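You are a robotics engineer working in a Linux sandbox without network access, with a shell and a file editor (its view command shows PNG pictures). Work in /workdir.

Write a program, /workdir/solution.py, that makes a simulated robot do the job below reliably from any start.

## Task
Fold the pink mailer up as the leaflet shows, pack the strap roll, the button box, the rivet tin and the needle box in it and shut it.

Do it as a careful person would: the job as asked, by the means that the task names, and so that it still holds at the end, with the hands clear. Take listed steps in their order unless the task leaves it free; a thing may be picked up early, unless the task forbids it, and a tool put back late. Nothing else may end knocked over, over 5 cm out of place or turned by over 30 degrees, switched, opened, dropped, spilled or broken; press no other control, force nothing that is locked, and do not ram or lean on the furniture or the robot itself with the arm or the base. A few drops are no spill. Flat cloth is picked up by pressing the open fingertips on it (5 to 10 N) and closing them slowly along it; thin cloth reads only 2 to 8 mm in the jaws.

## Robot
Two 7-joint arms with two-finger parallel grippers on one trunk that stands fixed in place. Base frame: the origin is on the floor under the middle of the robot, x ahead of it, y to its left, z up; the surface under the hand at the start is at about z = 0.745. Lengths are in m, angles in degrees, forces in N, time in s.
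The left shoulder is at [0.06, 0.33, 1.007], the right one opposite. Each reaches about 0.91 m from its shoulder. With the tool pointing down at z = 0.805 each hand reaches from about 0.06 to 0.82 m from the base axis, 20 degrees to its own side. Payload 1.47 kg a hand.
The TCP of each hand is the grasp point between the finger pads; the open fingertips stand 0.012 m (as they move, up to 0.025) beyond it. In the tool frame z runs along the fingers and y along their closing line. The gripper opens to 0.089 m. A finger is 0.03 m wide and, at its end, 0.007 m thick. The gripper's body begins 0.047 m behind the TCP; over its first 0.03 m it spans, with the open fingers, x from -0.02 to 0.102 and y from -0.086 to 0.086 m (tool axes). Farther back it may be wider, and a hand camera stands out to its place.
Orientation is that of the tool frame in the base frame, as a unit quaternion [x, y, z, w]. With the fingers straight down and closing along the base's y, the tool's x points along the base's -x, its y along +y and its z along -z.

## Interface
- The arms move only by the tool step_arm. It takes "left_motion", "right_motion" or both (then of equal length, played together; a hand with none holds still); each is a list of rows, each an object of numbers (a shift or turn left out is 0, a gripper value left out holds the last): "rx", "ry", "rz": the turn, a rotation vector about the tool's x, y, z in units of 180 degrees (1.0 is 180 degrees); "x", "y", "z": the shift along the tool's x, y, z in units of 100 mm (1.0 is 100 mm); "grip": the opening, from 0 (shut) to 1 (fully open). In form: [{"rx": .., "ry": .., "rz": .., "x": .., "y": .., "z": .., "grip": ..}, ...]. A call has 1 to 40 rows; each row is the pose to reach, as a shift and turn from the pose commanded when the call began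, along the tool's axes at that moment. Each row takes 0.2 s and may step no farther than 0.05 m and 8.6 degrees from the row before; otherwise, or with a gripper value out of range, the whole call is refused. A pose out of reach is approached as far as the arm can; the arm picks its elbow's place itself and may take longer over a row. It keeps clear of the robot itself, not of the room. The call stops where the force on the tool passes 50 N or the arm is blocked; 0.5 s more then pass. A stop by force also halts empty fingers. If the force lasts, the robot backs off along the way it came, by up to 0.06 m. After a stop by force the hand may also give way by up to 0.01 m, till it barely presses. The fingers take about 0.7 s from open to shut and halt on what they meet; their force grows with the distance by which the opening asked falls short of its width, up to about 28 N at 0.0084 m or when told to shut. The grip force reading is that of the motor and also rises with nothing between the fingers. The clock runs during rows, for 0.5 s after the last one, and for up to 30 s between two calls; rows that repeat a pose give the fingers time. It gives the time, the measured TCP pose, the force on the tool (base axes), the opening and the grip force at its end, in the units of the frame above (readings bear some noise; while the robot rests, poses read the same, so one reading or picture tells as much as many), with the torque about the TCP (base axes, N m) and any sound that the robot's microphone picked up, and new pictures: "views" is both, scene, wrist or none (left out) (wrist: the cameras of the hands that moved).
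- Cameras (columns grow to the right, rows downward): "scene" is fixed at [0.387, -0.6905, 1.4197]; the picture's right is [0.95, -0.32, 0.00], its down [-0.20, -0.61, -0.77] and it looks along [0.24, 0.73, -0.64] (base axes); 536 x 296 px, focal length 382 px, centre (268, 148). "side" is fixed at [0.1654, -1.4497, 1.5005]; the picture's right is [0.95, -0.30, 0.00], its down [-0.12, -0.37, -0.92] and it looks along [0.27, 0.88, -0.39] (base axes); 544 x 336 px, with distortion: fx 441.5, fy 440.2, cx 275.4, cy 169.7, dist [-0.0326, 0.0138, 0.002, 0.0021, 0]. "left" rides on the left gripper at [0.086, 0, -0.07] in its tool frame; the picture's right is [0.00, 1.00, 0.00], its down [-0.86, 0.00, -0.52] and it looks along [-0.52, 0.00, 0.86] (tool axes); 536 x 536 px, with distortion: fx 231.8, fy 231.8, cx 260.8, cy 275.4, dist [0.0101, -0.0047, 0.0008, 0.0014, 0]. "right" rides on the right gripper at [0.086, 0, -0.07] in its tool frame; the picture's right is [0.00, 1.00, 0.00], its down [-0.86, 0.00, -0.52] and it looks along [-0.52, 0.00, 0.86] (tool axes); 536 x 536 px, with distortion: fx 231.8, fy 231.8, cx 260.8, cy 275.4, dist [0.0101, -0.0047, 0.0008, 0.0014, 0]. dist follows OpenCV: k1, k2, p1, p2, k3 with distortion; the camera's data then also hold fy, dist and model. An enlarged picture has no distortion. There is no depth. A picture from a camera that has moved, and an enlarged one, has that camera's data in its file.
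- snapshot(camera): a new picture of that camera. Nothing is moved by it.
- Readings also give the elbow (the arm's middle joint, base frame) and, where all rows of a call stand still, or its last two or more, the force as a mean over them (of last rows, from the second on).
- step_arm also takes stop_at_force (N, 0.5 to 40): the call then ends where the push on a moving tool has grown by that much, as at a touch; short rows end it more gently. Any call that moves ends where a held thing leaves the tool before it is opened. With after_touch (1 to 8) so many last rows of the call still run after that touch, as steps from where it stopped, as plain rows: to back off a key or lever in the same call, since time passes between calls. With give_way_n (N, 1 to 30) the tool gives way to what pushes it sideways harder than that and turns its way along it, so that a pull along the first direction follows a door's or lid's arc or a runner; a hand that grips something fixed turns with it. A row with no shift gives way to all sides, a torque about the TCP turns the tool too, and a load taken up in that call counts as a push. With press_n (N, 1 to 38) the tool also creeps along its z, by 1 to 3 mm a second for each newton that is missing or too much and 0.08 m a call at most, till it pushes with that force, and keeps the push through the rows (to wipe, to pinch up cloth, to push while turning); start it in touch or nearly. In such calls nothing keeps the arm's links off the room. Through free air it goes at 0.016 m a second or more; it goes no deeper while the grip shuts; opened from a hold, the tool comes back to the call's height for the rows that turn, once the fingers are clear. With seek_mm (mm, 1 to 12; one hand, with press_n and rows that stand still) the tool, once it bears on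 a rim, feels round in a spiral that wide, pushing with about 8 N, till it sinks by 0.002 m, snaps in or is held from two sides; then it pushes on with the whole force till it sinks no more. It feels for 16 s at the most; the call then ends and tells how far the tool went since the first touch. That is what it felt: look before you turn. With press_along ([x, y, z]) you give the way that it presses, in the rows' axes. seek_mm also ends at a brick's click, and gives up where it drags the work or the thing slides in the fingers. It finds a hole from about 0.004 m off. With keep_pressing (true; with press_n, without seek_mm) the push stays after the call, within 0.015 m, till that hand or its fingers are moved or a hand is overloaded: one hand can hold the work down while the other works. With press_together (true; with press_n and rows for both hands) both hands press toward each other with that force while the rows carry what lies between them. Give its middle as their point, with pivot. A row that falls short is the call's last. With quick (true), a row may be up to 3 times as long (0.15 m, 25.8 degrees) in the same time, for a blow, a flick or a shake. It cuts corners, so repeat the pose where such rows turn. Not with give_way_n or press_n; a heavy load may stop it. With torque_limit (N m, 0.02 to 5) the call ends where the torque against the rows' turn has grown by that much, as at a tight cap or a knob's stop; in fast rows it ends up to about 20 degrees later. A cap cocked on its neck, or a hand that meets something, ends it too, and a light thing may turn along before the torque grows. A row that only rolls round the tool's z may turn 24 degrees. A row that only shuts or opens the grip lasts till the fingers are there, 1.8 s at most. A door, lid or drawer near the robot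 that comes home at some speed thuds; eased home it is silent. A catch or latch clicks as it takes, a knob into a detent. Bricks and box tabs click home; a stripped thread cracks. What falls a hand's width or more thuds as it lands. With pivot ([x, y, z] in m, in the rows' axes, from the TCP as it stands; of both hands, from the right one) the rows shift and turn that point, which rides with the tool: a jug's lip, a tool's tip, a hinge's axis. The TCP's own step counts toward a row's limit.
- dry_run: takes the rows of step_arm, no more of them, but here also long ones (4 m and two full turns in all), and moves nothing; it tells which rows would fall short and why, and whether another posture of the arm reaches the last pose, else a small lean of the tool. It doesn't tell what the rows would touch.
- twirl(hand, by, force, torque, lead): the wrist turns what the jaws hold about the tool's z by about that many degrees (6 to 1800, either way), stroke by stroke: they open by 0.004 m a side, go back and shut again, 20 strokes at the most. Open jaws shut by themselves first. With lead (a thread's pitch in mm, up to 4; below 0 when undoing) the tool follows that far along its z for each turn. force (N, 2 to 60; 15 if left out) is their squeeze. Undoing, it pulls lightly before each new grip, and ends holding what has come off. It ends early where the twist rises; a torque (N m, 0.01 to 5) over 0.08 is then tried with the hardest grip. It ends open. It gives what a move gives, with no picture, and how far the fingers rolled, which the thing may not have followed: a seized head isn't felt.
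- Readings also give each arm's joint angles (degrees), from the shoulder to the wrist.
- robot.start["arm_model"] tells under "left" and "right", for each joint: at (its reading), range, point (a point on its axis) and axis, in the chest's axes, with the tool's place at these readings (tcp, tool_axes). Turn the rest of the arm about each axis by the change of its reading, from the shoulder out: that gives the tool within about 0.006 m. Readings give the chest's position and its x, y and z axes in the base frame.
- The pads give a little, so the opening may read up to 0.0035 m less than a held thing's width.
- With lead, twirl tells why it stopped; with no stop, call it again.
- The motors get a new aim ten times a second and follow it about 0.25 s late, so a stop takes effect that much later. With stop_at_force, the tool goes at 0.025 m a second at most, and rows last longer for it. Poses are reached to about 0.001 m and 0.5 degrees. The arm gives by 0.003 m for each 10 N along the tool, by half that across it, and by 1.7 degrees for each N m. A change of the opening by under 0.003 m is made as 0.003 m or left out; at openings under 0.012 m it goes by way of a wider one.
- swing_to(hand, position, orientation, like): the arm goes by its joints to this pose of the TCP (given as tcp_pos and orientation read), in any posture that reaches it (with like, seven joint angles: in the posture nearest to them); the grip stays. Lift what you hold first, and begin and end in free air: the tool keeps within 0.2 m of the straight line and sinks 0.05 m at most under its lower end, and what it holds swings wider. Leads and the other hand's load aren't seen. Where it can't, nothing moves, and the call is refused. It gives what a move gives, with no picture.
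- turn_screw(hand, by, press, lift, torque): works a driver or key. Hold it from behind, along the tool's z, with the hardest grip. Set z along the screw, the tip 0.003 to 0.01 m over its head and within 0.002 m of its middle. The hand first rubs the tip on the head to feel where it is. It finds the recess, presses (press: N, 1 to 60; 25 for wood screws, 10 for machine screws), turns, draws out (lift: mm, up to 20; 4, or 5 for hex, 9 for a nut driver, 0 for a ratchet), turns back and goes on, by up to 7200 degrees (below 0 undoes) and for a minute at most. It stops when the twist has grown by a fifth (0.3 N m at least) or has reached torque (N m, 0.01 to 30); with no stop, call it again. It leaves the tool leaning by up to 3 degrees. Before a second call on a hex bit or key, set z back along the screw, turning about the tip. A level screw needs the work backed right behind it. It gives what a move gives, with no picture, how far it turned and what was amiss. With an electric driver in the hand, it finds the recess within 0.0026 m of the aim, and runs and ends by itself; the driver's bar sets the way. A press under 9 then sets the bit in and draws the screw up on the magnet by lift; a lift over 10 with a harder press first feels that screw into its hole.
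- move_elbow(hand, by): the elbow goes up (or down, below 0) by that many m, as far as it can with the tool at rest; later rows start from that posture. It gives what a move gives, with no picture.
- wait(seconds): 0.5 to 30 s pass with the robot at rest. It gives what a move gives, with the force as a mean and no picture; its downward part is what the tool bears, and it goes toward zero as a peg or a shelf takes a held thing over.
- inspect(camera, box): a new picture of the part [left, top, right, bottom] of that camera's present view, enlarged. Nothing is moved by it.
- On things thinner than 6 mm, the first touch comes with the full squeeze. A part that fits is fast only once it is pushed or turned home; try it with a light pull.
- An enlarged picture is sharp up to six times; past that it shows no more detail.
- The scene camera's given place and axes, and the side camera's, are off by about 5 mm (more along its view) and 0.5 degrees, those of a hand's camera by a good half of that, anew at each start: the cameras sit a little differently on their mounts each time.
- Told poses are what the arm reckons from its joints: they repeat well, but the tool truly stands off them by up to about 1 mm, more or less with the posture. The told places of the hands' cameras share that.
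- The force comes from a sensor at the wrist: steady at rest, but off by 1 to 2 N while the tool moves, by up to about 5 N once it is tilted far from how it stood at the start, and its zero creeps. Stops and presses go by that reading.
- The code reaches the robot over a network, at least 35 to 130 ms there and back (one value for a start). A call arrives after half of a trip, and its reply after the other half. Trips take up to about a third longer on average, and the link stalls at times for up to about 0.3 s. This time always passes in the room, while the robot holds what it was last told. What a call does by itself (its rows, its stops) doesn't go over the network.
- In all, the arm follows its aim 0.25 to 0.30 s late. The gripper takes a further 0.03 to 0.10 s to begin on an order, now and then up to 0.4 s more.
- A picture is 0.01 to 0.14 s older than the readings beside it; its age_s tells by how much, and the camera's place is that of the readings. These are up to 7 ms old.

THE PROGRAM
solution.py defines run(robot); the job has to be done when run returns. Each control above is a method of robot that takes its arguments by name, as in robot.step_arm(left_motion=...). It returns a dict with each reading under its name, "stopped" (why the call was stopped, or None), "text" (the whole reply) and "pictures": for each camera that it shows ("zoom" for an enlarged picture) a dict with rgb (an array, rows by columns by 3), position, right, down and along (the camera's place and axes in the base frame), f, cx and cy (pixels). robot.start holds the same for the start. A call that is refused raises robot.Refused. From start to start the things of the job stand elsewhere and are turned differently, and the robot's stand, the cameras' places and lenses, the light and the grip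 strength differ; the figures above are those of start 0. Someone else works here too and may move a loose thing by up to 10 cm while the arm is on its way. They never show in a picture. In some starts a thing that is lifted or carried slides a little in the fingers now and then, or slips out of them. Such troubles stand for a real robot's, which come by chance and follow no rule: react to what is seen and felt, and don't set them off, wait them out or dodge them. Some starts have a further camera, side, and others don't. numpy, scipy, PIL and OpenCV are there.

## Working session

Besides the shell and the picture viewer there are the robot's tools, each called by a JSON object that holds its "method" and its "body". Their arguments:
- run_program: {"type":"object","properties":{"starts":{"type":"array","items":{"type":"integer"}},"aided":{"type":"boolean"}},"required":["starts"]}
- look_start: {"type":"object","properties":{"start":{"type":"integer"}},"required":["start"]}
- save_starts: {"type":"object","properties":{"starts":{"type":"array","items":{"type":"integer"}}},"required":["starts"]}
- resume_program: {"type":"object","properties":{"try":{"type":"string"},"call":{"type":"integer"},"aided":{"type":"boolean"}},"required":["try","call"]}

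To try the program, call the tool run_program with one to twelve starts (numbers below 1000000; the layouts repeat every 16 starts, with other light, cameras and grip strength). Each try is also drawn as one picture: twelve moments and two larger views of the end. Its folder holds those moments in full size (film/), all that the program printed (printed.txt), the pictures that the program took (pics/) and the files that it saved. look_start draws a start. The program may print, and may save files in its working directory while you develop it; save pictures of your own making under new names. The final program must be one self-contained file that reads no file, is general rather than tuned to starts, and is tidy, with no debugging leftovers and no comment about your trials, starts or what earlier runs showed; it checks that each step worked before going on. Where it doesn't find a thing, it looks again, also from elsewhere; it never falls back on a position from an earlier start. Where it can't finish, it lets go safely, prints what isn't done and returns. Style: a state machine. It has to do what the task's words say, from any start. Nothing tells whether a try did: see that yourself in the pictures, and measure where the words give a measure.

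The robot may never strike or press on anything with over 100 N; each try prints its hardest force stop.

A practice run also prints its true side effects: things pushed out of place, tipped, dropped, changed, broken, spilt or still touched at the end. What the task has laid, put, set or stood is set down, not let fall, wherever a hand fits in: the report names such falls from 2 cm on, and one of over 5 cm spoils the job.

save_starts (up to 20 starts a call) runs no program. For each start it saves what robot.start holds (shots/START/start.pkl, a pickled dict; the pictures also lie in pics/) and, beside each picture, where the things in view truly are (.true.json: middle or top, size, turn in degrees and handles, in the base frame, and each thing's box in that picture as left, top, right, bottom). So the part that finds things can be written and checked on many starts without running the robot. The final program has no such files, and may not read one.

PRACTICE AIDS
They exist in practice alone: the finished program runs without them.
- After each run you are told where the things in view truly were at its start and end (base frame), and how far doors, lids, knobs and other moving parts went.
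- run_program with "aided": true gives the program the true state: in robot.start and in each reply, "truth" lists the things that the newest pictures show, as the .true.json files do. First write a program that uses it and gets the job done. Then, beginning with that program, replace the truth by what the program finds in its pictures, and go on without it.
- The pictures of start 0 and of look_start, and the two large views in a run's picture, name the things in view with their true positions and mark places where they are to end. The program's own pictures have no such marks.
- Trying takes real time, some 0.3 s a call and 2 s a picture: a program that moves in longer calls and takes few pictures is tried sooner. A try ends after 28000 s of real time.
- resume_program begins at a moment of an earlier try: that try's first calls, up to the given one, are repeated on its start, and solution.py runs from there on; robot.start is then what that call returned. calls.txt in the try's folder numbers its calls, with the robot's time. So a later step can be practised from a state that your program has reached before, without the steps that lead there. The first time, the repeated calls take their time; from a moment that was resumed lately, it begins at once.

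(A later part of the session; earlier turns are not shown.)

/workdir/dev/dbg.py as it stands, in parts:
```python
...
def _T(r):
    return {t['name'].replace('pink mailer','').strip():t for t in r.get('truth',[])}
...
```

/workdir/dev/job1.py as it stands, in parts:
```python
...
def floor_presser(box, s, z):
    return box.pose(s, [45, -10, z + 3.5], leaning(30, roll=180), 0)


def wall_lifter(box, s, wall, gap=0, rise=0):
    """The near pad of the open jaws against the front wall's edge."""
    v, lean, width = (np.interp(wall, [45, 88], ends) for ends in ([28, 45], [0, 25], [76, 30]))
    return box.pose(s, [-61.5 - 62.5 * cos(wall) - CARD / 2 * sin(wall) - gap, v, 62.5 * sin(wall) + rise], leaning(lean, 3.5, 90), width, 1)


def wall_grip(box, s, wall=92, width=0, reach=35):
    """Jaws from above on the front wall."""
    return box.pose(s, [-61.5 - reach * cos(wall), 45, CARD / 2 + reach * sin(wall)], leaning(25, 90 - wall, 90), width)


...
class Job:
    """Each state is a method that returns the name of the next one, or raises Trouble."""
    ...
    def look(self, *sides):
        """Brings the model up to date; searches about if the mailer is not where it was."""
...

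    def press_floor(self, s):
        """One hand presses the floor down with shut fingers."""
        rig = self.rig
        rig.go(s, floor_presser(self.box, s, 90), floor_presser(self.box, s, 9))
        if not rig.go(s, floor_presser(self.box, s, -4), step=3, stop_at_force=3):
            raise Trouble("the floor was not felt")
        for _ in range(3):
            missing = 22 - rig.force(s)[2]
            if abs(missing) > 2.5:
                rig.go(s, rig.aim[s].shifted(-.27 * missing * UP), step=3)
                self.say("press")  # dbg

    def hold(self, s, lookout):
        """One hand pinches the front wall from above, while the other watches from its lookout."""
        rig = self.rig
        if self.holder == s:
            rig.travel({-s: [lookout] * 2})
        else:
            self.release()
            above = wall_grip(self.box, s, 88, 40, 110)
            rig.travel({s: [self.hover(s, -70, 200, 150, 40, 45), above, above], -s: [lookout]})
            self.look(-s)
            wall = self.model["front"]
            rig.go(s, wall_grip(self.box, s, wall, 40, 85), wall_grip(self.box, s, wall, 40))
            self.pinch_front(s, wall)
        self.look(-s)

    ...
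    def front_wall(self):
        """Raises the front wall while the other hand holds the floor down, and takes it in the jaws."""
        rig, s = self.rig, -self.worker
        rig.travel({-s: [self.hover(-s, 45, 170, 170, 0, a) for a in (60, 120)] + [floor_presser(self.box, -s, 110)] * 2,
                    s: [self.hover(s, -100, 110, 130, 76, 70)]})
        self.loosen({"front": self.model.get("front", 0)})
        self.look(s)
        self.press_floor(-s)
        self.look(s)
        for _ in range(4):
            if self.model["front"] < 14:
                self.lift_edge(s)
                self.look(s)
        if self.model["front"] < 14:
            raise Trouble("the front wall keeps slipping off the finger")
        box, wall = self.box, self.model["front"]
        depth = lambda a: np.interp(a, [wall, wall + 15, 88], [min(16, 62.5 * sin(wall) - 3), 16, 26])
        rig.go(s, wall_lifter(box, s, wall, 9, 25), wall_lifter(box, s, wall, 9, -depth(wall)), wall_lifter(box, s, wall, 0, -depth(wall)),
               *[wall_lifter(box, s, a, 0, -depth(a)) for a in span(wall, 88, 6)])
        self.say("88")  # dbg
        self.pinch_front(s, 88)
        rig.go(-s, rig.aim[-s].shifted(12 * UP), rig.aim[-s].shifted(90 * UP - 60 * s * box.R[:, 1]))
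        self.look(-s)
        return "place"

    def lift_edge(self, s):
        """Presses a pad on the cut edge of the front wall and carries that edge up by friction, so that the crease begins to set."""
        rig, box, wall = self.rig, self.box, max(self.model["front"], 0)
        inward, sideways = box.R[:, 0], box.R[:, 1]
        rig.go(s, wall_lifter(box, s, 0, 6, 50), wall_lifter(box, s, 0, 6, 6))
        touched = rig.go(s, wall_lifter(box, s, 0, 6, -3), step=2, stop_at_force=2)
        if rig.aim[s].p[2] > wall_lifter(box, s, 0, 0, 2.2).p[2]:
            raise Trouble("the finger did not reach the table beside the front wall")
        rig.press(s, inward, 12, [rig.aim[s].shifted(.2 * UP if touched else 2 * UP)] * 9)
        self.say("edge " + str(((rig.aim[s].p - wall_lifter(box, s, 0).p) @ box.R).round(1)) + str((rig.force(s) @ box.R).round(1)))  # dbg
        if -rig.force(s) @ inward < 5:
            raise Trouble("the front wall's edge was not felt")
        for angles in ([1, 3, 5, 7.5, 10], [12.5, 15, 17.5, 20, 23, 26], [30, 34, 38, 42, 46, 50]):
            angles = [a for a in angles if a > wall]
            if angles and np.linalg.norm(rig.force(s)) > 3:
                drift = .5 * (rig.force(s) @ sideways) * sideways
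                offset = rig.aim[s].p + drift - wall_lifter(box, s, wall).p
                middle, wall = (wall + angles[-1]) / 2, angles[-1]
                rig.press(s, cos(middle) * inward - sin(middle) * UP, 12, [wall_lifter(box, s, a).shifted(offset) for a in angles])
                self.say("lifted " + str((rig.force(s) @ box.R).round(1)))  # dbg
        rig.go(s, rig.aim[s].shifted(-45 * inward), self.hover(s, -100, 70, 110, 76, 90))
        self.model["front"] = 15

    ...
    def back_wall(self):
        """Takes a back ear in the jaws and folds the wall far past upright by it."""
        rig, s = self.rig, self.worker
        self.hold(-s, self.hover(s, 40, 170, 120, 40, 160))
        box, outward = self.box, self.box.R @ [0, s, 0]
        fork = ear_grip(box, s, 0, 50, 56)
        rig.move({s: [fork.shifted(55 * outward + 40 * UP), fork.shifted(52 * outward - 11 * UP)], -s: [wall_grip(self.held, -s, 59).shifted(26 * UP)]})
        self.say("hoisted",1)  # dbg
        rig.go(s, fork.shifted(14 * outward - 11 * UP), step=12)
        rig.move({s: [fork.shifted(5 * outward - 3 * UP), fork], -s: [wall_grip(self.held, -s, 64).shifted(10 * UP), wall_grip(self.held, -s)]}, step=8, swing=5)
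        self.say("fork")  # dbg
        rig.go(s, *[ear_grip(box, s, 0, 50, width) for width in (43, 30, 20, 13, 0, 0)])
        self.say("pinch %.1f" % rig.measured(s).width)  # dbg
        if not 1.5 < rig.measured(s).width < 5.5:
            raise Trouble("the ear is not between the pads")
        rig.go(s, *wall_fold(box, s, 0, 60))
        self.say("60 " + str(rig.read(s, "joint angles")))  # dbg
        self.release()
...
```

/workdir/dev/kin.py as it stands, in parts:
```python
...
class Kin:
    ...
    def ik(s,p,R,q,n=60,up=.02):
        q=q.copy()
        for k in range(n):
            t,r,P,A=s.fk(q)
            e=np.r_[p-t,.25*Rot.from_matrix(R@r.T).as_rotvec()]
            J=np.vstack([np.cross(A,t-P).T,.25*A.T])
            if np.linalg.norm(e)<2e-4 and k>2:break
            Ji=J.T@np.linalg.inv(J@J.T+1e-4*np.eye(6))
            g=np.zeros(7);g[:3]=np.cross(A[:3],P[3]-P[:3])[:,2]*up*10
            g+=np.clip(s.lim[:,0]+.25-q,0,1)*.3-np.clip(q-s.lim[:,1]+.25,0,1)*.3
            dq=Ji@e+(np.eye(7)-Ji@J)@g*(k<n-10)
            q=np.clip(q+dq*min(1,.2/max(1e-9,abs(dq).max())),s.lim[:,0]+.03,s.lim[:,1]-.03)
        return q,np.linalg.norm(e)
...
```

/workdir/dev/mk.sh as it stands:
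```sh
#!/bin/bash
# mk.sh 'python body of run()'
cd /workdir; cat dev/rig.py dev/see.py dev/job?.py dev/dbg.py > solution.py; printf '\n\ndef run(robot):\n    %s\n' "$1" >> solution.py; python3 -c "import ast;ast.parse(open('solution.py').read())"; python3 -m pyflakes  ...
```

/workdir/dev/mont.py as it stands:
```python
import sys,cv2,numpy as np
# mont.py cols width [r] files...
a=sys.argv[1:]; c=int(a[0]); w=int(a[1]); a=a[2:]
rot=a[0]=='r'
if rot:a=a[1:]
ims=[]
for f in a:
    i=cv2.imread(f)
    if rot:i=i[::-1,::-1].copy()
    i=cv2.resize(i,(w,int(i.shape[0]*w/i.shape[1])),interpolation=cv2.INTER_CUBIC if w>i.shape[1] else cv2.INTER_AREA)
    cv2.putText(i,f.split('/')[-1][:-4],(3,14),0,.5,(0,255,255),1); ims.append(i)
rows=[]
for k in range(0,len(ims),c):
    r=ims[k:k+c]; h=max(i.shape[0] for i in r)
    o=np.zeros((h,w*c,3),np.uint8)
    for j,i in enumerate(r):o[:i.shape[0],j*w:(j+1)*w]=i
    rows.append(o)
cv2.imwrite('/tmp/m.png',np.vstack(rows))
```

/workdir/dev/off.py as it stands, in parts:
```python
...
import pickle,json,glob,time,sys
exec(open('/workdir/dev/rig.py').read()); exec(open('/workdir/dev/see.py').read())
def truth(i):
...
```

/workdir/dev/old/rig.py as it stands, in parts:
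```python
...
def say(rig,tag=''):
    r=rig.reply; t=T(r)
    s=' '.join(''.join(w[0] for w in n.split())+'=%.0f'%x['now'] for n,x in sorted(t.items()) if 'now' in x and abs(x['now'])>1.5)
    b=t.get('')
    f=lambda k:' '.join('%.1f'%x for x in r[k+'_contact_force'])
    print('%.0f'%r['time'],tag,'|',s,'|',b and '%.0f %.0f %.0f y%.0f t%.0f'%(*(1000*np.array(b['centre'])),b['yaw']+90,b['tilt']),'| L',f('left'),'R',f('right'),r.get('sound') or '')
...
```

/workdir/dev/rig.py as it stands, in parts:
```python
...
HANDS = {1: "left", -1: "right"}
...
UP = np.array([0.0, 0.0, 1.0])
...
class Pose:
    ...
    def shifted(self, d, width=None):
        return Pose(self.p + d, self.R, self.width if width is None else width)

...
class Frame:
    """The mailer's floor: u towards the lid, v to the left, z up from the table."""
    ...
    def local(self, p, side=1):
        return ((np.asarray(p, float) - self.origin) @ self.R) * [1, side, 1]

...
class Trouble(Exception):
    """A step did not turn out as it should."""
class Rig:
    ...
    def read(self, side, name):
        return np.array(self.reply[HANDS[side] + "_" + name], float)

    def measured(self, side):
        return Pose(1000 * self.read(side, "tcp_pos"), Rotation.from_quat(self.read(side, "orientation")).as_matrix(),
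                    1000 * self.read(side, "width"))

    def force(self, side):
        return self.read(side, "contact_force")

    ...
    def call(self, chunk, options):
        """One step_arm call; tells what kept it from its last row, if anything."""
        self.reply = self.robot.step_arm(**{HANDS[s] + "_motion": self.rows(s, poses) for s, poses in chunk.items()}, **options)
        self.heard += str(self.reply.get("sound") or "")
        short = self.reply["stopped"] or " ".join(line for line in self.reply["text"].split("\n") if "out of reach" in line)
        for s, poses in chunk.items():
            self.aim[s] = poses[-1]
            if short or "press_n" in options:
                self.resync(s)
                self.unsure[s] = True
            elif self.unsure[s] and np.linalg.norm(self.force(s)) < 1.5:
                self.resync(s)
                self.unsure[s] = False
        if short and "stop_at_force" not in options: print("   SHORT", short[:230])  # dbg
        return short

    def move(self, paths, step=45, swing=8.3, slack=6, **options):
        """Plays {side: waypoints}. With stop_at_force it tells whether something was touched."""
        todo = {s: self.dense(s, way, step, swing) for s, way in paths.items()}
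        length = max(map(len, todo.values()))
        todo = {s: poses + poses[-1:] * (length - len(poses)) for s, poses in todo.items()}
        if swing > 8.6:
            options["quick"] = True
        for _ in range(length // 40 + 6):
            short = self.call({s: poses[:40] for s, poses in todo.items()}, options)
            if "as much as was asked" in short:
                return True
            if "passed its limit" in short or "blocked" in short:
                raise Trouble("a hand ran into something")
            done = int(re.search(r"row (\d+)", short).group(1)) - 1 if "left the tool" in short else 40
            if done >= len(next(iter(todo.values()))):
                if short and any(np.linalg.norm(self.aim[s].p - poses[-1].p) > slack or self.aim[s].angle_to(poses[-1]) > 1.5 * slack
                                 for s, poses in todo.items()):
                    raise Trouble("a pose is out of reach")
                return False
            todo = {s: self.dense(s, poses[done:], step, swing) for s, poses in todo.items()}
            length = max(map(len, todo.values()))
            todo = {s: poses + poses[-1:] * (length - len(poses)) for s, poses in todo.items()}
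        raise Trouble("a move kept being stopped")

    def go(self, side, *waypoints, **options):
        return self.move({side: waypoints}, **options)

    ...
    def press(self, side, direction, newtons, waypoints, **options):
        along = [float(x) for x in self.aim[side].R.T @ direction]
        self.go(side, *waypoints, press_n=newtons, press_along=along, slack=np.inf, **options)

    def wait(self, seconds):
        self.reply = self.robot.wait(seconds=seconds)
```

```bash
cd /workdir; cat runs/030_start3/calls.txt | tr '\n' ';'; cat > dev/exp1.py <<'EOF'
def exp(robot):
    job=Job(robot); rig=job.rig; s=1
    box=Frame(450.3,-65.8,32.7); inward=box.R[:,0]
    def rep(t): print(t,'holder',box.local(rig.measured(-1).p).round(1),(rig.force(-1)@box.R).round(1),'worker',box.local(rig.measured(1).p).round(1),(rig.force(1)@box.R).round(1),box.local(1000*np.array(_T(rig.reply)['']['centre'])).round(1) if '' in _T(rig.reply) else '')
    rep('start'); rig.wait(1); rep('wait')
    rig.go(s, wall_lifter(box, s, 0, 6, 50), wall_lifter(box, s, 0, 6, 6)); rep('down')
    rig.go(s, wall_lifter(box, s, 0, 6, -3), step=2, stop_at_force=2); rep('touch')
    rig.go(s, rig.aim[s].shifted(.2*UP+6*inward)); rep('6')
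    for k in range(6):
        rig.go(s, rig.aim[s].shifted(2*inward)); rep('+2')
EOF
cat dev/rig.py dev/see.py dev/job1.py dev/dbg.py dev/exp1.py > solution.py; printf '\n\ndef run(robot):\n    exp(robot)\n' >> solution.py
```

```text
1 1.6 s step_arm;2 1.6 s snapshot;3 1.7 s snapshot;4 8.4 s step_arm;5 8.4 s snapshot;6 9.8 s step_arm;7 11.3 s step_arm;8 12.2 s step_arm;9 13.2 s step_arm;10 14.0 s step_arm;11 14.0 s snapshot;12 15.7 s step_arm;13 17.2 s step_arm;14 19.6 s step_arm;15 19.7 s snapshot;16 19.7 s snapshot;17 19.8 s snapshot;
```

{"method": "resume_program", "body": {"try": "030_start3", "call": 11, "aided": true}}

```text
start 3: the program ran to its end; ended at 24 s after 10 calls; force stops 0; side effects: order box is still touched; order box front is still touched; picture: runs/031_start3/film.png
truly, at the start (base frame, m): pink mailer middle [0.449, -0.065, 0.746], turned -57.0 degrees; strap roll middle [0.55, 0.288, 0.76], turned -72.0 degrees; pink mailer inside top [0.453, -0.063, 0.748], turned -57.0 degrees; button box middle [0.463, 0.264, 0.759], turned -77.0 degrees; rivet tin middle [0.552, -0.401, 0.759], turned -74.0 degrees; needle box middle [0.464, -0.421, 0.758], turned -80.0 degrees; pink mailer left back ear middle [0.461, 0.088, 0.746], turned to 0.0 degrees (shut 90.0, open 0.0); pink mailer left inner wall middle [0.342, 0.103, 0.746], turned to 0.0 degrees (shut 90.0, open 0.0); pink mailer left wall top middle [0.361, 0.074, 0.746], turned to 0.0 degrees (shut 90.0, open 0.0); pink mailer left lid wing middle [0.546, 0.128, 0.746], turned to 0.0 degrees (shut 90.0, open 0.0); pink mailer left outer wall middle [0.38, 0.045, 0.746], turned to 0.0 degrees (shut 90.0, open 0.0); trim tray middle [0.507, 0.276,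 0.75], turned -74.0 degrees; pink mailer back wall middle [0.528, -0.015, 0.746], turned to -0.0 degrees (shut 90.0, open 0.0); pink mailer lid middle [0.605, 0.034, 0.746], turned to -0.0 degrees (shut 90.0, open 0.0); pink mailer left front ear middle [0.306, -0.011, 0.746], turned to -0.0 degrees (shut 90.0, open 0.0); pink mailer right front ear middle [0.438, -0.217, 0.746], turned to -0.0 degrees (shut 90.0, open 0.0)
truly, at the end (base frame, m): pink mailer middle [0.459, -0.059, 0.746], turned -58.0 degrees; strap roll middle [0.55, 0.288, 0.76], turned -72.0 degrees; pink mailer inside top [0.463, -0.057, 0.748], turned -58.0 degrees; button box middle [0.463, 0.264, 0.759], turned -77.0 degrees; rivet tin middle [0.552, -0.401, 0.759], turned -74.0 degrees; needle box middle [0.464, -0.421, 0.758], turned -80.0 degrees; pink mailer front wall middle [0.381, -0.108, 0.747], turned to 0.1 degrees (shut 90.0, open 0.0); pink mailer back wall middle [0.538, -0.009, 0.746], turned to 0.0 degrees (shut 90.0, open 0.0); pink mailer left front ear middle [0.316, -0.004, 0.747], turned to 0.0 degrees (shut 90.0, open 0.0); pink mailer right outer wall middle [0.529, -0.169, 0.747], turned to 0.0 degrees (shut 90.0, open 0.0); pink mailer right back ear middle [0.602, -0.113, 0.747], turned to 0.0 degrees (shut 90.0, open 0.0); pink mailer left outer wall middle [0.39, 0.051, 0.747], turned to 0.0 degrees (shut 90.0, open 0.0); pink mailer left back ear middle [0.471, 0.094, 0.747], turned to 0.0 degrees (shut 90.0, open 0.0); pink mailer right front ear middle [0.447, -0.211, 0.747], turned to 0.0 degrees (shut 90.0, open 0.0); pink mailer lid middle [0.615, 0.04, 0.747], turned to 0.0 degrees (shut 90.0, open 0.0); pink mailer left wall top middle [0.371, 0.08,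 0.747], turned to 0.0 degrees (shut 90.0, open 0.0)
truly, parts that move: pink mailer left back ear turns from 90 (shut) to 0 (open) degrees: 0 at the start, 0 to 0 on the way, 0 at the end; pink mailer left inner wall turns from 90 (shut) to 0 (open) degrees: 0 at the start, 0 to 0 on the way, 0 at the end; pink mailer left wall top turns from 90 (shut) to 0 (open) degrees: 0 at the start, 0 to 0 on the way, 0 at the end; pink mailer left lid wing turns from 90 (shut) to 0 (open) degrees: 0 at the start, 0 to 0 on the way, 0 at the end; pink mailer left outer wall turns from 90 (shut) to 0 (open) degrees: 0 at the start, 0 to 0 on the way, 0 at the end; pink mailer back wall turns from 90 (shut) to 0 (open) degrees: -0 at the start, -0 to -0 on the way, 0 at the end; pink mailer lid turns from 90 (shut) to 0 (open) degrees: -0 at the start, -0.1 to -0 on the way, 0 at the end; pink mailer left front ear turns from 90 (shut) to 0 (open) degrees: -0 at the start, -0 to -0 on the way, 0 at the end
start holder [44.7 -2.3 24.8] [-8.3 -1.1 20.4] worker [-100.2  111.2  147. ] [-0.1 -0.2  0. ] [0.2 0.8 1. ]
wait holder [44.8 -2.4 24.8] [-8.  -0.9 20.5] worker [-100.2  111.2  147. ] [-0.1 -0.   0.1] [0.2 0.8 1. ]
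down holder [45.4 -2.3 24.7] [-6.9 -1.  20.3] worker [-93.2  27.4  25.6] [-0.1 -0.1  0.1] [0.7 1.7 1. ]
touch holder [45.4 -2.5 25.9] [-1.2 -0.9  3.9] worker [-93.2  28.   20.1] [-0.1  0.2  0.3] [0.7 1.7 1. ]
6 holder [45.4 -2.5 26. ] [-1.  -0.7  3.7] worker [-87.   27.9  20. ] [-0.1 -0.3  0.1] [0.7 1.7 1. ]
+2 holder [45.8 -2.5 26. ] [-0.1 -0.7  3. ] worker [-85.7  27.9  20.1] [-1.3  0.5  0.1] [1.6 1.1 1. ]
+2 holder [46.1 -2.5 26. ] [1.9 0.1 1.9] worker [-83.4  28.1  19.9] [-2.3  0.2 -0.1] [2.9 1.4 1. ]
+2 holder [46.2 -2.7 26. ] [1.7 0.1 3.2] worker [-80.8  27.8  20.1] [-2.7  0.6  0.2] [6.  0.7 1. ]
+2 holder [46.  -2.6 25.9] [1.7 0.  3.6] worker [-78.9  28.1  20.1] [-2.6  0.1 -0.1] [7.4 1.  1. ]
+2 holder [45.8 -2.8 26. ] [ 1.3 -0.4  3.6] worker [-77.3  28.4  20.4] [-2.5  0.5  0.1] [8.8 1.3 1. ]
+2 holder [46.  -2.8 26. ] [ 1.7 -0.3  3.6] worker [-75.1  27.6  20.4] [-2.7  0.6  0.3] [11.  1.  1.]
```

```bash
cd /workdir; python3 - <<'EOF'
p='/workdir/dev/job1.py'; s=open(p).read()
a=s.index('    def press_floor'); b=s.index('    def hold(')
s=s[:a]+'''    def press_floor(self, s):
        """One hand presses the floor down with shut fingers, and draws it a little towards the robot."""
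        rig, wanted = self.rig, self.box.R @ [2, 0, 22]
        if not rig.go(s, floor_presser(self.box, s, -4), step=3, stop_at_force=3):
            raise Trouble("the floor was not felt")
        for give in (.5, .4, .4):
            missing = wanted - rig.force(s)
            if np.linalg.norm(missing) > 3:
                rig.go(s, rig.aim[s].shifted(-give * missing - .2 * missing[2] * self.box.R[:, 0]), step=3)
                self.say("press")  # dbg

'''+s[b:]
s=s.replace('''        self.press_floor(-s)
        self.look(s)
        for _ in range(4):
            if self.model["front"] < 14:
                self.lift_edge(s)
                self.look(s)
''','''        rig.move({s: [wall_lifter(self.box, s, 0, 8, rise) for rise in (70, 30, 6)], -s: [floor_presser(self.box, -s, z) for z in (80, 40, 9)]})
        touched = rig.go(s, wall_lifter(self.box, s, 0, 8, -3), step=2, stop_at_force=2)
        level = rig.aim[s].p[2] - wall_lifter(self.box, s, 0).p[2] + (.2 if touched else 2)
        if level > 2.4:
            raise Trouble("the finger did not reach the table beside the front wall")
        self.press_floor(-s)
        for _ in range(4):
            self.lift_edge(s, level)
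            self.look(s)
            if self.model["front"] > 14:
                break
            rig.go(s, *[wall_lifter(self.box, s, 0, 8, rise) for rise in (30, 6, level)])
''')
s=s.replace('''        if self.model["front"] < 14:
            raise Trouble("the front wall keeps slipping off the finger")''','''        else:
            raise Trouble("the front wall keeps slipping off the finger")''')
a=s.index("        rig.go(s, wall_lifter(box, s, 0, 6, 50)"); b=s.index('        self.say("edge "')
s=s[:a]+'''        rig.press(s, inward, 12, [wall_lifter(box, s, 0, gap, level) for gap in (4, *[2] * 8)])
'''+s[b:]
s=s.replace("def lift_edge(self, s):","def lift_edge(self, s, level):").replace('rig, box, wall = self.rig, self.box, max(self.model["front"], 0)','rig, box, wall = self.rig, self.box, 0')
s=s.replace('''            angles = [a for a in angles if a > wall]
            if angles and np.linalg''','''            if np.linalg''')
open(p,'w').write(s)
EOF
dev/mk.sh "drive(robot,until='pack')"
```

```text
(no output)
```

{"method": "run_program", "body": {"starts": [3], "aided": true}}

```text
start 3: the program ran to its end; ended at 62 s after 39 calls; force stops 0; side effects: order box right back ear is still touched; picture: runs/032_start3/film.png
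truly, at the start (base frame, m): pink mailer middle [0.449, -0.065, 0.746], turned -57.0 degrees; strap roll middle [0.55, 0.288, 0.76], turned -72.0 degrees; pink mailer inside top [0.453, -0.063, 0.748], turned -57.0 degrees; button box middle [0.463, 0.264, 0.759], turned -77.0 degrees; rivet tin middle [0.552, -0.401, 0.759], turned -74.0 degrees; needle box middle [0.464, -0.421, 0.758], turned -80.0 degrees; pink mailer left back ear middle [0.461, 0.088, 0.746], turned to 0.0 degrees (shut 90.0, open 0.0); pink mailer left inner wall middle [0.342, 0.103, 0.746], turned to 0.0 degrees (shut 90.0, open 0.0); pink mailer left wall top middle [0.361, 0.074, 0.746], turned to 0.0 degrees (shut 90.0, open 0.0); pink mailer left lid wing middle [0.546, 0.128, 0.746], turned to 0.0 degrees (shut 90.0, open 0.0); pink mailer left outer wall middle [0.38, 0.045, 0.746], turned to 0.0 degrees (shut 90.0, open 0.0); trim tray middle [0.507, 0.276, 0.75], turned -74.0 degrees; pink mailer back wall middle [0.528, -0.015, 0.746], turned to -0.0 degrees (shut 90.0, open 0.0); pink mailer lid middle [0.605, 0.034, 0.746], turned to -0.0 degrees (shut 90.0, open 0.0); pink mailer left front ear middle [0.306, -0.011, 0.746], turned to -0.0 degrees (shut 90.0, open 0.0); pink mailer right front ear middle [0.438, -0.217, 0.746], turned to -0.0 degrees (shut 90.0, open 0.0)
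truly, at the end (base frame, m): pink mailer middle [0.44, -0.08, 0.747], turned -90.0 degrees; strap roll middle [0.55, 0.288, 0.76], turned -72.0 degrees; pink mailer inside top [0.444, -0.08, 0.748], turned -90.0 degrees; button box middle [0.463, 0.264, 0.759], turned -77.0 degrees; rivet tin middle [0.552, -0.401, 0.759], turned -74.0 degrees; needle box middle [0.464, -0.421, 0.758], turned -80.0 degrees; pink mailer right back ear middle [0.509, -0.2, 0.778], turned to 22.0 degrees (shut 90.0, open 0.0); pink mailer right lid wing middle [0.567, -0.19, 0.853], turned to 1.0 degrees (shut 90.0, open 0.0); pink mailer right wall top middle [0.441, -0.245, 0.747], turned to 0.0 degrees (shut 90.0, open 0.0); pink mailer right outer wall middle [0.441, -0.21, 0.747], turned to 0.5 degrees (shut 90.0, open 0.0); pink mailer right inner wall middle [0.441, -0.28, 0.748], turned to 0.0 degrees (shut 90.0, open 0.0); pink mailer right front ear middle [0.372, -0.203, 0.776], turned to -0.0 degrees (shut 90.0, open 0.0); pink mailer back wall middle [0.518, -0.08, 0.774], turned to 58.2 degrees (shut 90.0, open 0.0); pink mailer left front ear middle [0.37, 0.042, 0.776], turned to -0.0 degrees (shut 90.0, open 0.0); pink mailer lid middle [0.566, -0.08, 0.852], turned to 0.1 degrees (shut 90.0, open 0.0); pink mailer left inner wall middle [0.439, 0.119, 0.747], turned to -0.0 degrees (shut 90.0, open 0.0)
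truly, parts that move: pink mailer left back ear turns from 90 (shut) to 0 (open) degrees: 0 at the start, 0 to 0.1 on the way, 0.1 at the end; pink mailer left inner wall turns from 90 (shut) to 0 (open) degrees: 0 at the start, 0 to 0 on the way, -0 at the end; pink mailer left wall top turns from 90 (shut) to 0 (open) degrees: 0 at the start, 0 to 0 on the way, -0 at the end; pink mailer left lid wing turns from 90 (shut) to 0 (open) degrees: 0 at the start, 0 to 0 on the way, 0 at the end; pink mailer left outer wall turns from 90 (shut) to 0 (open) degrees: 0 at the start, 0 to 0.1 on the way, 0.1 at the end; pink mailer back wall turns from 90 (shut) to 0 (open) degrees: -0 at the start, -0.3 to 58.2 on the way, 58.2 at the end; pink mailer lid turns from 90 (shut) to 0 (open) degrees: -0 at the start, -0 to 0.1 on the way, 0.1 at the end; pink mailer left front ear turns from 90 (shut) to 0 (open) degrees: -0 at the start, -0 to -0 on the way, -0 at the end
== survey 0.0
2 SEEN 451.9 -64.6 y32.1  mis 0.01 |  | 449 -65 746 y33 t0 | L 0.0 0.0 0.0 R 0.7 -0.3 -0.3 
2 SEEN 451.1 -65.4 y32.5  mis 0.00 |  | 449 -65 746 y33 t0 | L 0.0 0.0 0.0 R 0.7 -0.3 -0.3 
   goal [440.         -80.40957192 745.        ] 300.0
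== front_wall 1.6
9 SEEN 450.7 -65.5 y32.5 f=1 mis 0.00 |  | 449 -65 746 y33 t0 | L 0.0 0.0 0.0 R 0.3 0.1 0.3 
15 press |  | 449 -65 746 y33 t0 | L 0.1 -0.1 0.2 R 1.8 1.0 15.7 
16 press |  | 449 -65 746 y33 t0 | L 0.2 -0.2 0.1 R 1.9 0.7 20.9 
18 edge [1.9 0.7 0.6][-11.6   0.9   0.2] |  | 450 -64 746 y32 t0 | L -10.3 -5.5 0.2 R 2.9 2.1 20.1 
20 lifted [-11.6   0.4  -0.8] | f=10 | 450 -64 746 y32 t0 | L -10.0 -5.9 -0.8 R 3.8 2.5 19.6 
22 lifted [-11.6   0.8   0.8] | f=26 | 451 -64 746 y32 t0 | L -10.2 -5.6 0.8 R 4.1 2.8 19.5 
24 lifted [-9.8  0.4  6.5] | f=53 | 451 -64 746 y32 t0 | L -8.5 -4.9 6.5 R 4.1 2.9 19.4 
25 SEEN 450.9 -64.7 y31.9 f=25 mis 0.00 | f=22 | 451 -64 746 y32 t0 | L 0.1 -0.1 0.1 R 3.9 2.3 19.9 
29 88 | f=84 | 451 -64 746 y32 t0 | L -1.2 -3.5 0.6 R 3.8 2.7 19.7 
31 pinch 2.7 | f=88 | 450 -64 746 y32 t0 | L 0.2 -1.1 2.7 R 3.7 2.6 20.0 
33 SEEN 454.8 -64.7 y31.9 f=96 mis 0.00 | f=92 | 451 -64 747 y32 t0 | L -0.8 1.3 7.4 R 0.3 -0.1 0.1 
== place 33.3
35 SEEN 455.1 -65.4 y31.6 f=90 mis 0.00 | f=91 | 451 -64 747 y32 t0 | L -0.3 0.3 3.3 R 0.1 -0.1 -0.4 
40 over [-15.9  54.2  53.  103.5   2.6  60.9 -51.1] | f=132 | 438 -80 746 y0 t0 | L -0.2 1.2 6.4 R 0.3 -0.3 0.0 
== back_wall 45.9
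47 SEEN 443.4 -82.7 y-0.4 f=90 mis 0.00 | f=92 | 439 -81 747 y0 t0 | L 1.0 -0.3 1.6 R 0.0 -0.6 0.4 
50 hoisted | f=55 Z b=12 rbe=12 ri=18 | 439 -80 765 y0 t4 | L 0.9 0.6 -0.8 R 1.4 0.1 -0.1 
53 fork | f=92 rbe=46 | 441 -80 747 y0 t0 | L -0.9 3.2 7.8 R 0.4 -0.4 -0.7 
55 pinch 3.3 | f=92 rbe=49 | 441 -80 747 y0 t0 | L 0.4 2.2 6.6 R -0.4 0.4 4.1 
58 60 [ 110.8  -49.4 -115.   129.4    7.9   36.9  -69.7] | f=92 rbe=21 | 440 -81 746 y0 t0 | L 1.4 1.2 4.7 R -0.6 0.2 6.6 
   SHORT stopped in row 5 (left hand): the arm was blocked (forearm on something outside); the commanded pose is now the measured one
TROUBLE a hand ran into something
62  | b=58 rbe=22 | 440 -80 747 y0 t0 | L 0.0 0.2 0.3 R -0.5 0.7 2.1
```

```bash
cd /workdir; tail -8 runs/032_start3/calls.txt | tr '\n' ';'; ls runs/032_start3/film runs/032_start3/pics | tail -32 | tr '\n' ' '; python3 dev/mont.py 2 640 $(ls runs/032_start3/film/* | tail -4) runs/032_start3/pics/*scene.png
```

```text
32 53.2 s step_arm;33 55.0 s step_arm;34 57.6 s step_arm;35 59.9 s step_arm;36 62.0 s step_arm;37 62.1 s snapshot;38 62.1 s snapshot;39 62.2 s snapshot;10_62s.png 11_62s.png  runs/032_start3/pics: 000_left.json 000_left.png 000_right.json 000_right.png 000_scene.json 000_scene.png 000_side.json 000_side.png 002_left.json 002_left.png 003_right.json 003_right.png 006_left.json 006_left.png 019_left.json 019_left.png 025_right.json 025_right.png 028_right.json 028_right.png 035_right.json 035_right.png 046_left.json 046_left.png 047_right.json 047_right.png 048_scene.json 048_scene.png 
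```

View /tmp/m.png

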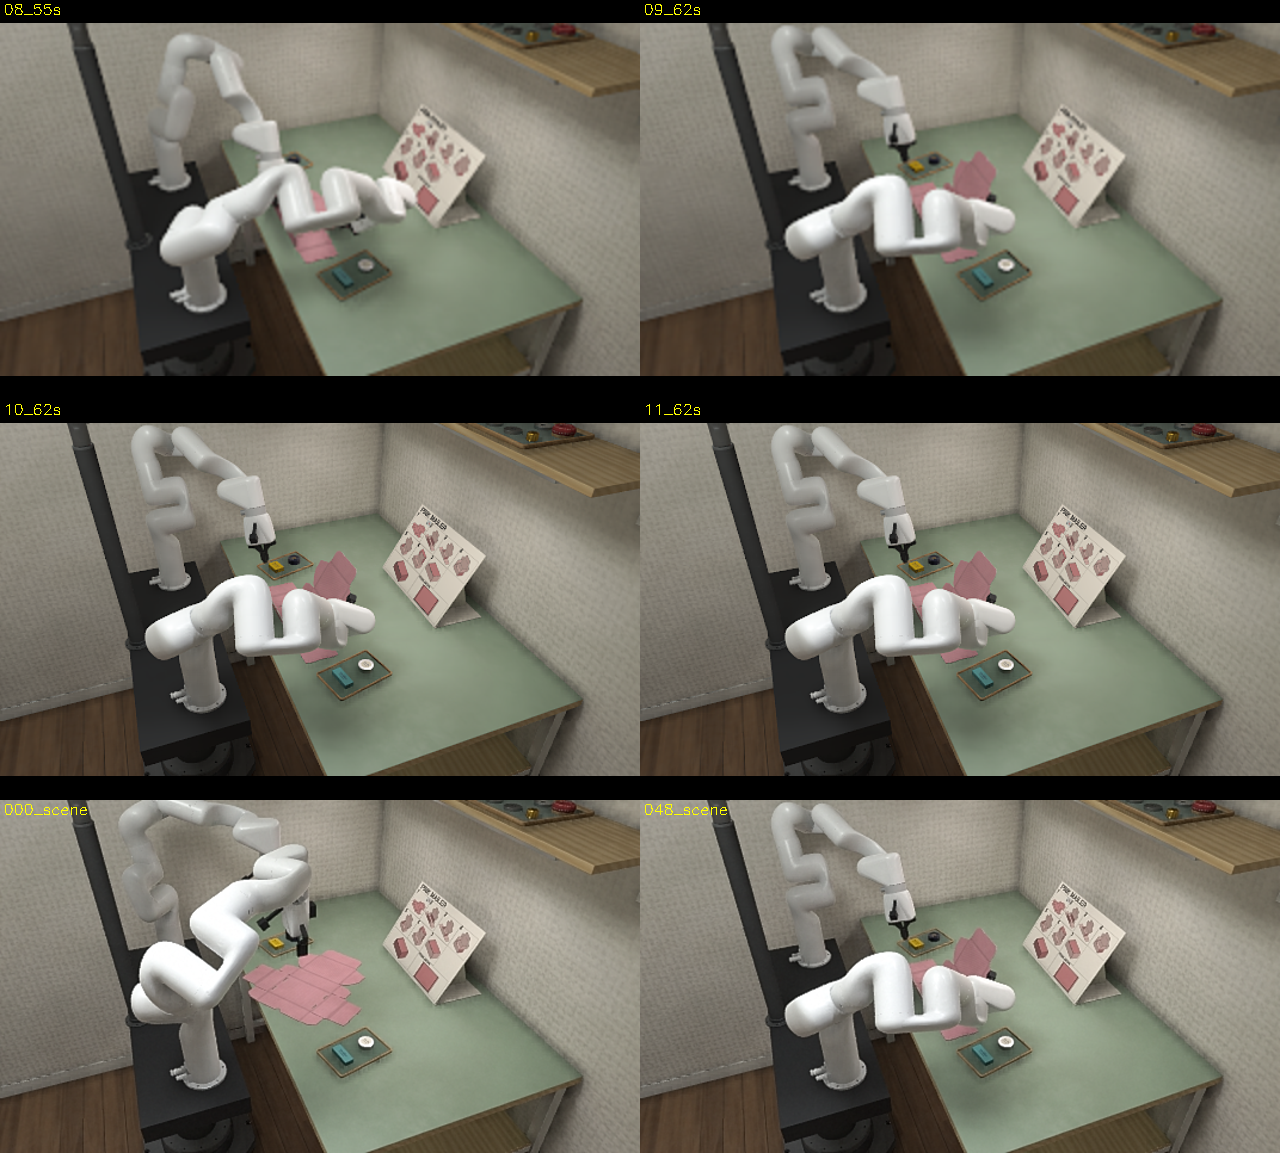

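```bash
cd /workdir; python3 - <<'EOF'
p='/workdir/dev/rig.py'; s=open(p).read()
s=s.replace('''print("   SHORT", short[:230])  # dbg''','''print("   SHORT", short[:170], [self.read(s, "joint angles").round() for s in HANDS], [self.force(s) for s in HANDS])  # dbg''')
s=s.replace('''            if "passed its limit" in short or "blocked" in short:
                raise Trouble("a hand ran into something")
            done = int(re.search(r"row (\\d+)", short).group(1)) - 1 if "left the tool" in short else 40
''','''            if "passed its limit" in short or ("blocked" in short and not options.pop("quick", False)):
                raise Trouble("a hand ran into something")
            if "blocked" in short:
                step, swing = 30, 6
            done = int(re.search(r"row (\\d+)", short).group(1)) - 1 if "left the tool" in short or "blocked" in short else 40
''')
open(p,'w').write(s)
p='/workdir/dev/job1.py'; s=open(p).read()
s=s.replace("wall_grip(self.held, -s, 59).shifted(26 * UP)","wall_grip(self.held, -s, 55).shifted(38 * UP)").replace("wall_grip(self.held, -s, 64).shifted(10 * UP)","wall_grip(self.held, -s, 64).shifted(18 * UP)")
s=s.replace('else 68','else 64')
open(p,'w').write(s)
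EOF
dev/mk.sh "drive(robot,until='pack')"
```

```text
(no output)
```

{"method": "run_program", "body": {"starts": [3], "aided": true}}

```text
start 3: the program ran to its end; ended at 19 s after 14 calls; force stops 1, the hardest at 50 N; side effects: order box is still touched; picture: runs/033_start3/film.png
truly, at the start (base frame, m): pink mailer middle [0.449, -0.065, 0.746], turned -57.0 degrees; strap roll middle [0.55, 0.288, 0.76], turned -72.0 degrees; pink mailer inside top [0.453, -0.063, 0.748], turned -57.0 degrees; button box middle [0.463, 0.264, 0.759], turned -77.0 degrees; rivet tin middle [0.552, -0.401, 0.759], turned -74.0 degrees; needle box middle [0.464, -0.421, 0.758], turned -80.0 degrees; pink mailer left back ear middle [0.461, 0.088, 0.746], turned to 0.0 degrees (shut 90.0, open 0.0); pink mailer left inner wall middle [0.342, 0.103, 0.746], turned to 0.0 degrees (shut 90.0, open 0.0); pink mailer left wall top middle [0.361, 0.074, 0.746], turned to 0.0 degrees (shut 90.0, open 0.0); pink mailer left lid wing middle [0.546, 0.128, 0.746], turned to 0.0 degrees (shut 90.0, open 0.0); pink mailer left outer wall middle [0.38, 0.045, 0.746], turned to 0.0 degrees (shut 90.0, open 0.0); trim tray middle [0.507, 0.276, 0.75], turned -74.0 degrees; pink mailer back wall middle [0.528, -0.015, 0.746], turned to -0.0 degrees (shut 90.0, open 0.0); pink mailer lid middle [0.605, 0.034, 0.746], turned to -0.0 degrees (shut 90.0, open 0.0); pink mailer left front ear middle [0.306, -0.011, 0.746], turned to -0.0 degrees (shut 90.0, open 0.0); pink mailer right front ear middle [0.438, -0.217, 0.746], turned to -0.0 degrees (shut 90.0, open 0.0)
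truly, at the end (base frame, m): pink mailer middle [0.454, -0.062, 0.746], turned -58.0 degrees; strap roll middle [0.55, 0.288, 0.76], turned -72.0 degrees; pink mailer inside top [0.457, -0.06, 0.748], turned -58.0 degrees; button box middle [0.463, 0.264, 0.759], turned -77.0 degrees; rivet tin middle [0.552, -0.401, 0.759], turned -74.0 degrees; needle box middle [0.464, -0.421, 0.758], turned -80.0 degrees; pink mailer front wall middle [0.375, -0.111, 0.747], turned to 0.5 degrees (shut 90.0, open 0.0); pink mailer back wall middle [0.533, -0.013, 0.747], turned to 0.0 degrees (shut 90.0, open 0.0); pink mailer left front ear middle [0.311, -0.006, 0.747], turned to 0.0 degrees (shut 90.0, open 0.0); pink mailer right back ear middle [0.596, -0.117, 0.747], turned to 0.0 degrees (shut 90.0, open 0.0); pink mailer right outer wall middle [0.522, -0.172, 0.747], turned to 0.4 degrees (shut 90.0, open 0.0); pink mailer left outer wall middle [0.385, 0.049, 0.747], turned to 0.1 degrees (shut 90.0, open 0.0); pink mailer left back ear middle [0.467, 0.091, 0.747], turned to 0.2 degrees (shut 90.0, open 0.0); pink mailer lid middle [0.61, 0.036, 0.747], turned to -0.0 degrees (shut 90.0, open 0.0); pink mailer right front ear middle [0.44, -0.214, 0.747], turned to -0.0 degrees (shut 90.0, open 0.0); pink mailer left wall top middle [0.367, 0.078, 0.747], turned to -0.0 degrees (shut 90.0, open 0.0)
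truly, parts that move: pink mailer left back ear turns from 90 (shut) to 0 (open) degrees: 0 at the start, 0 to 0.2 on the way, 0.2 at the end; pink mailer left inner wall turns from 90 (shut) to 0 (open) degrees: 0 at the start, 0 to 0 on the way, 0 at the end; pink mailer left wall top turns from 90 (shut) to 0 (open) degrees: 0 at the start, 0 to 0 on the way, -0 at the end; pink mailer left lid wing turns from 90 (shut) to 0 (open) degrees: 0 at the start, 0 to 0 on the way, 0 at the end; pink mailer left outer wall turns from 90 (shut) to 0 (open) degrees: 0 at the start, 0 to 0.1 on the way, 0.1 at the end; pink mailer back wall turns from 90 (shut) to 0 (open) degrees: -0 at the start, -0 to -0 on the way, 0 at the end; pink mailer lid turns from 90 (shut) to 0 (open) degrees: -0 at the start, -0 to -0 on the way, -0 at the end; pink mailer left front ear turns from 90 (shut) to 0 (open) degrees: -0 at the start, -0 to -0 on the way, 0 at the end
== survey 0.0
2 SEEN 451.9 -64.6 y32.1  mis 0.01 |  | 449 -65 746 y33 t0 | L 0.0 0.0 0.0 R 0.7 -0.3 -0.3 
2 SEEN 451.1 -65.4 y32.5  mis 0.00 |  | 449 -65 746 y33 t0 | L 0.0 0.0 0.0 R 0.7 -0.3 -0.3 
   goal [440.         -80.40957192 745.        ] 300.0
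== front_wall 1.6
9 SEEN 450.5 -65.6 y32.5 f=3 mis 0.00 |  | 449 -65 746 y33 t0 | L -0.1 -0.2 0.1 R 0.2 0.0 -0.1 
15 press |  | 449 -65 746 y33 t0 | L -0.1 0.1 0.0 R 2.3 1.4 15.0 
16 press |  | 449 -65 746 y33 t0 | L 0.0 0.1 0.1 R 2.2 1.1 20.8 
   SHORT stopped in row 9 (right hand): the force on the tool passed its limit at 50 N (the readings are from after the stop); the commanded pose is now the measured one [array([ 53.,  26.,   2., 118.,  -6.,  36.,   2.]), array([ 160.,  -41., -133.,  115.,    2.,   40.,  -14.])] [array([-0.1,  0. ,  0. ]), array([ 0. , -0.5,  1.9])]
TROUBLE a hand ran into something
19  |  | 454 -62 746 y32 t0 | L -0.1 0.0 0.0 R 0.0 -0.5 1.9
```

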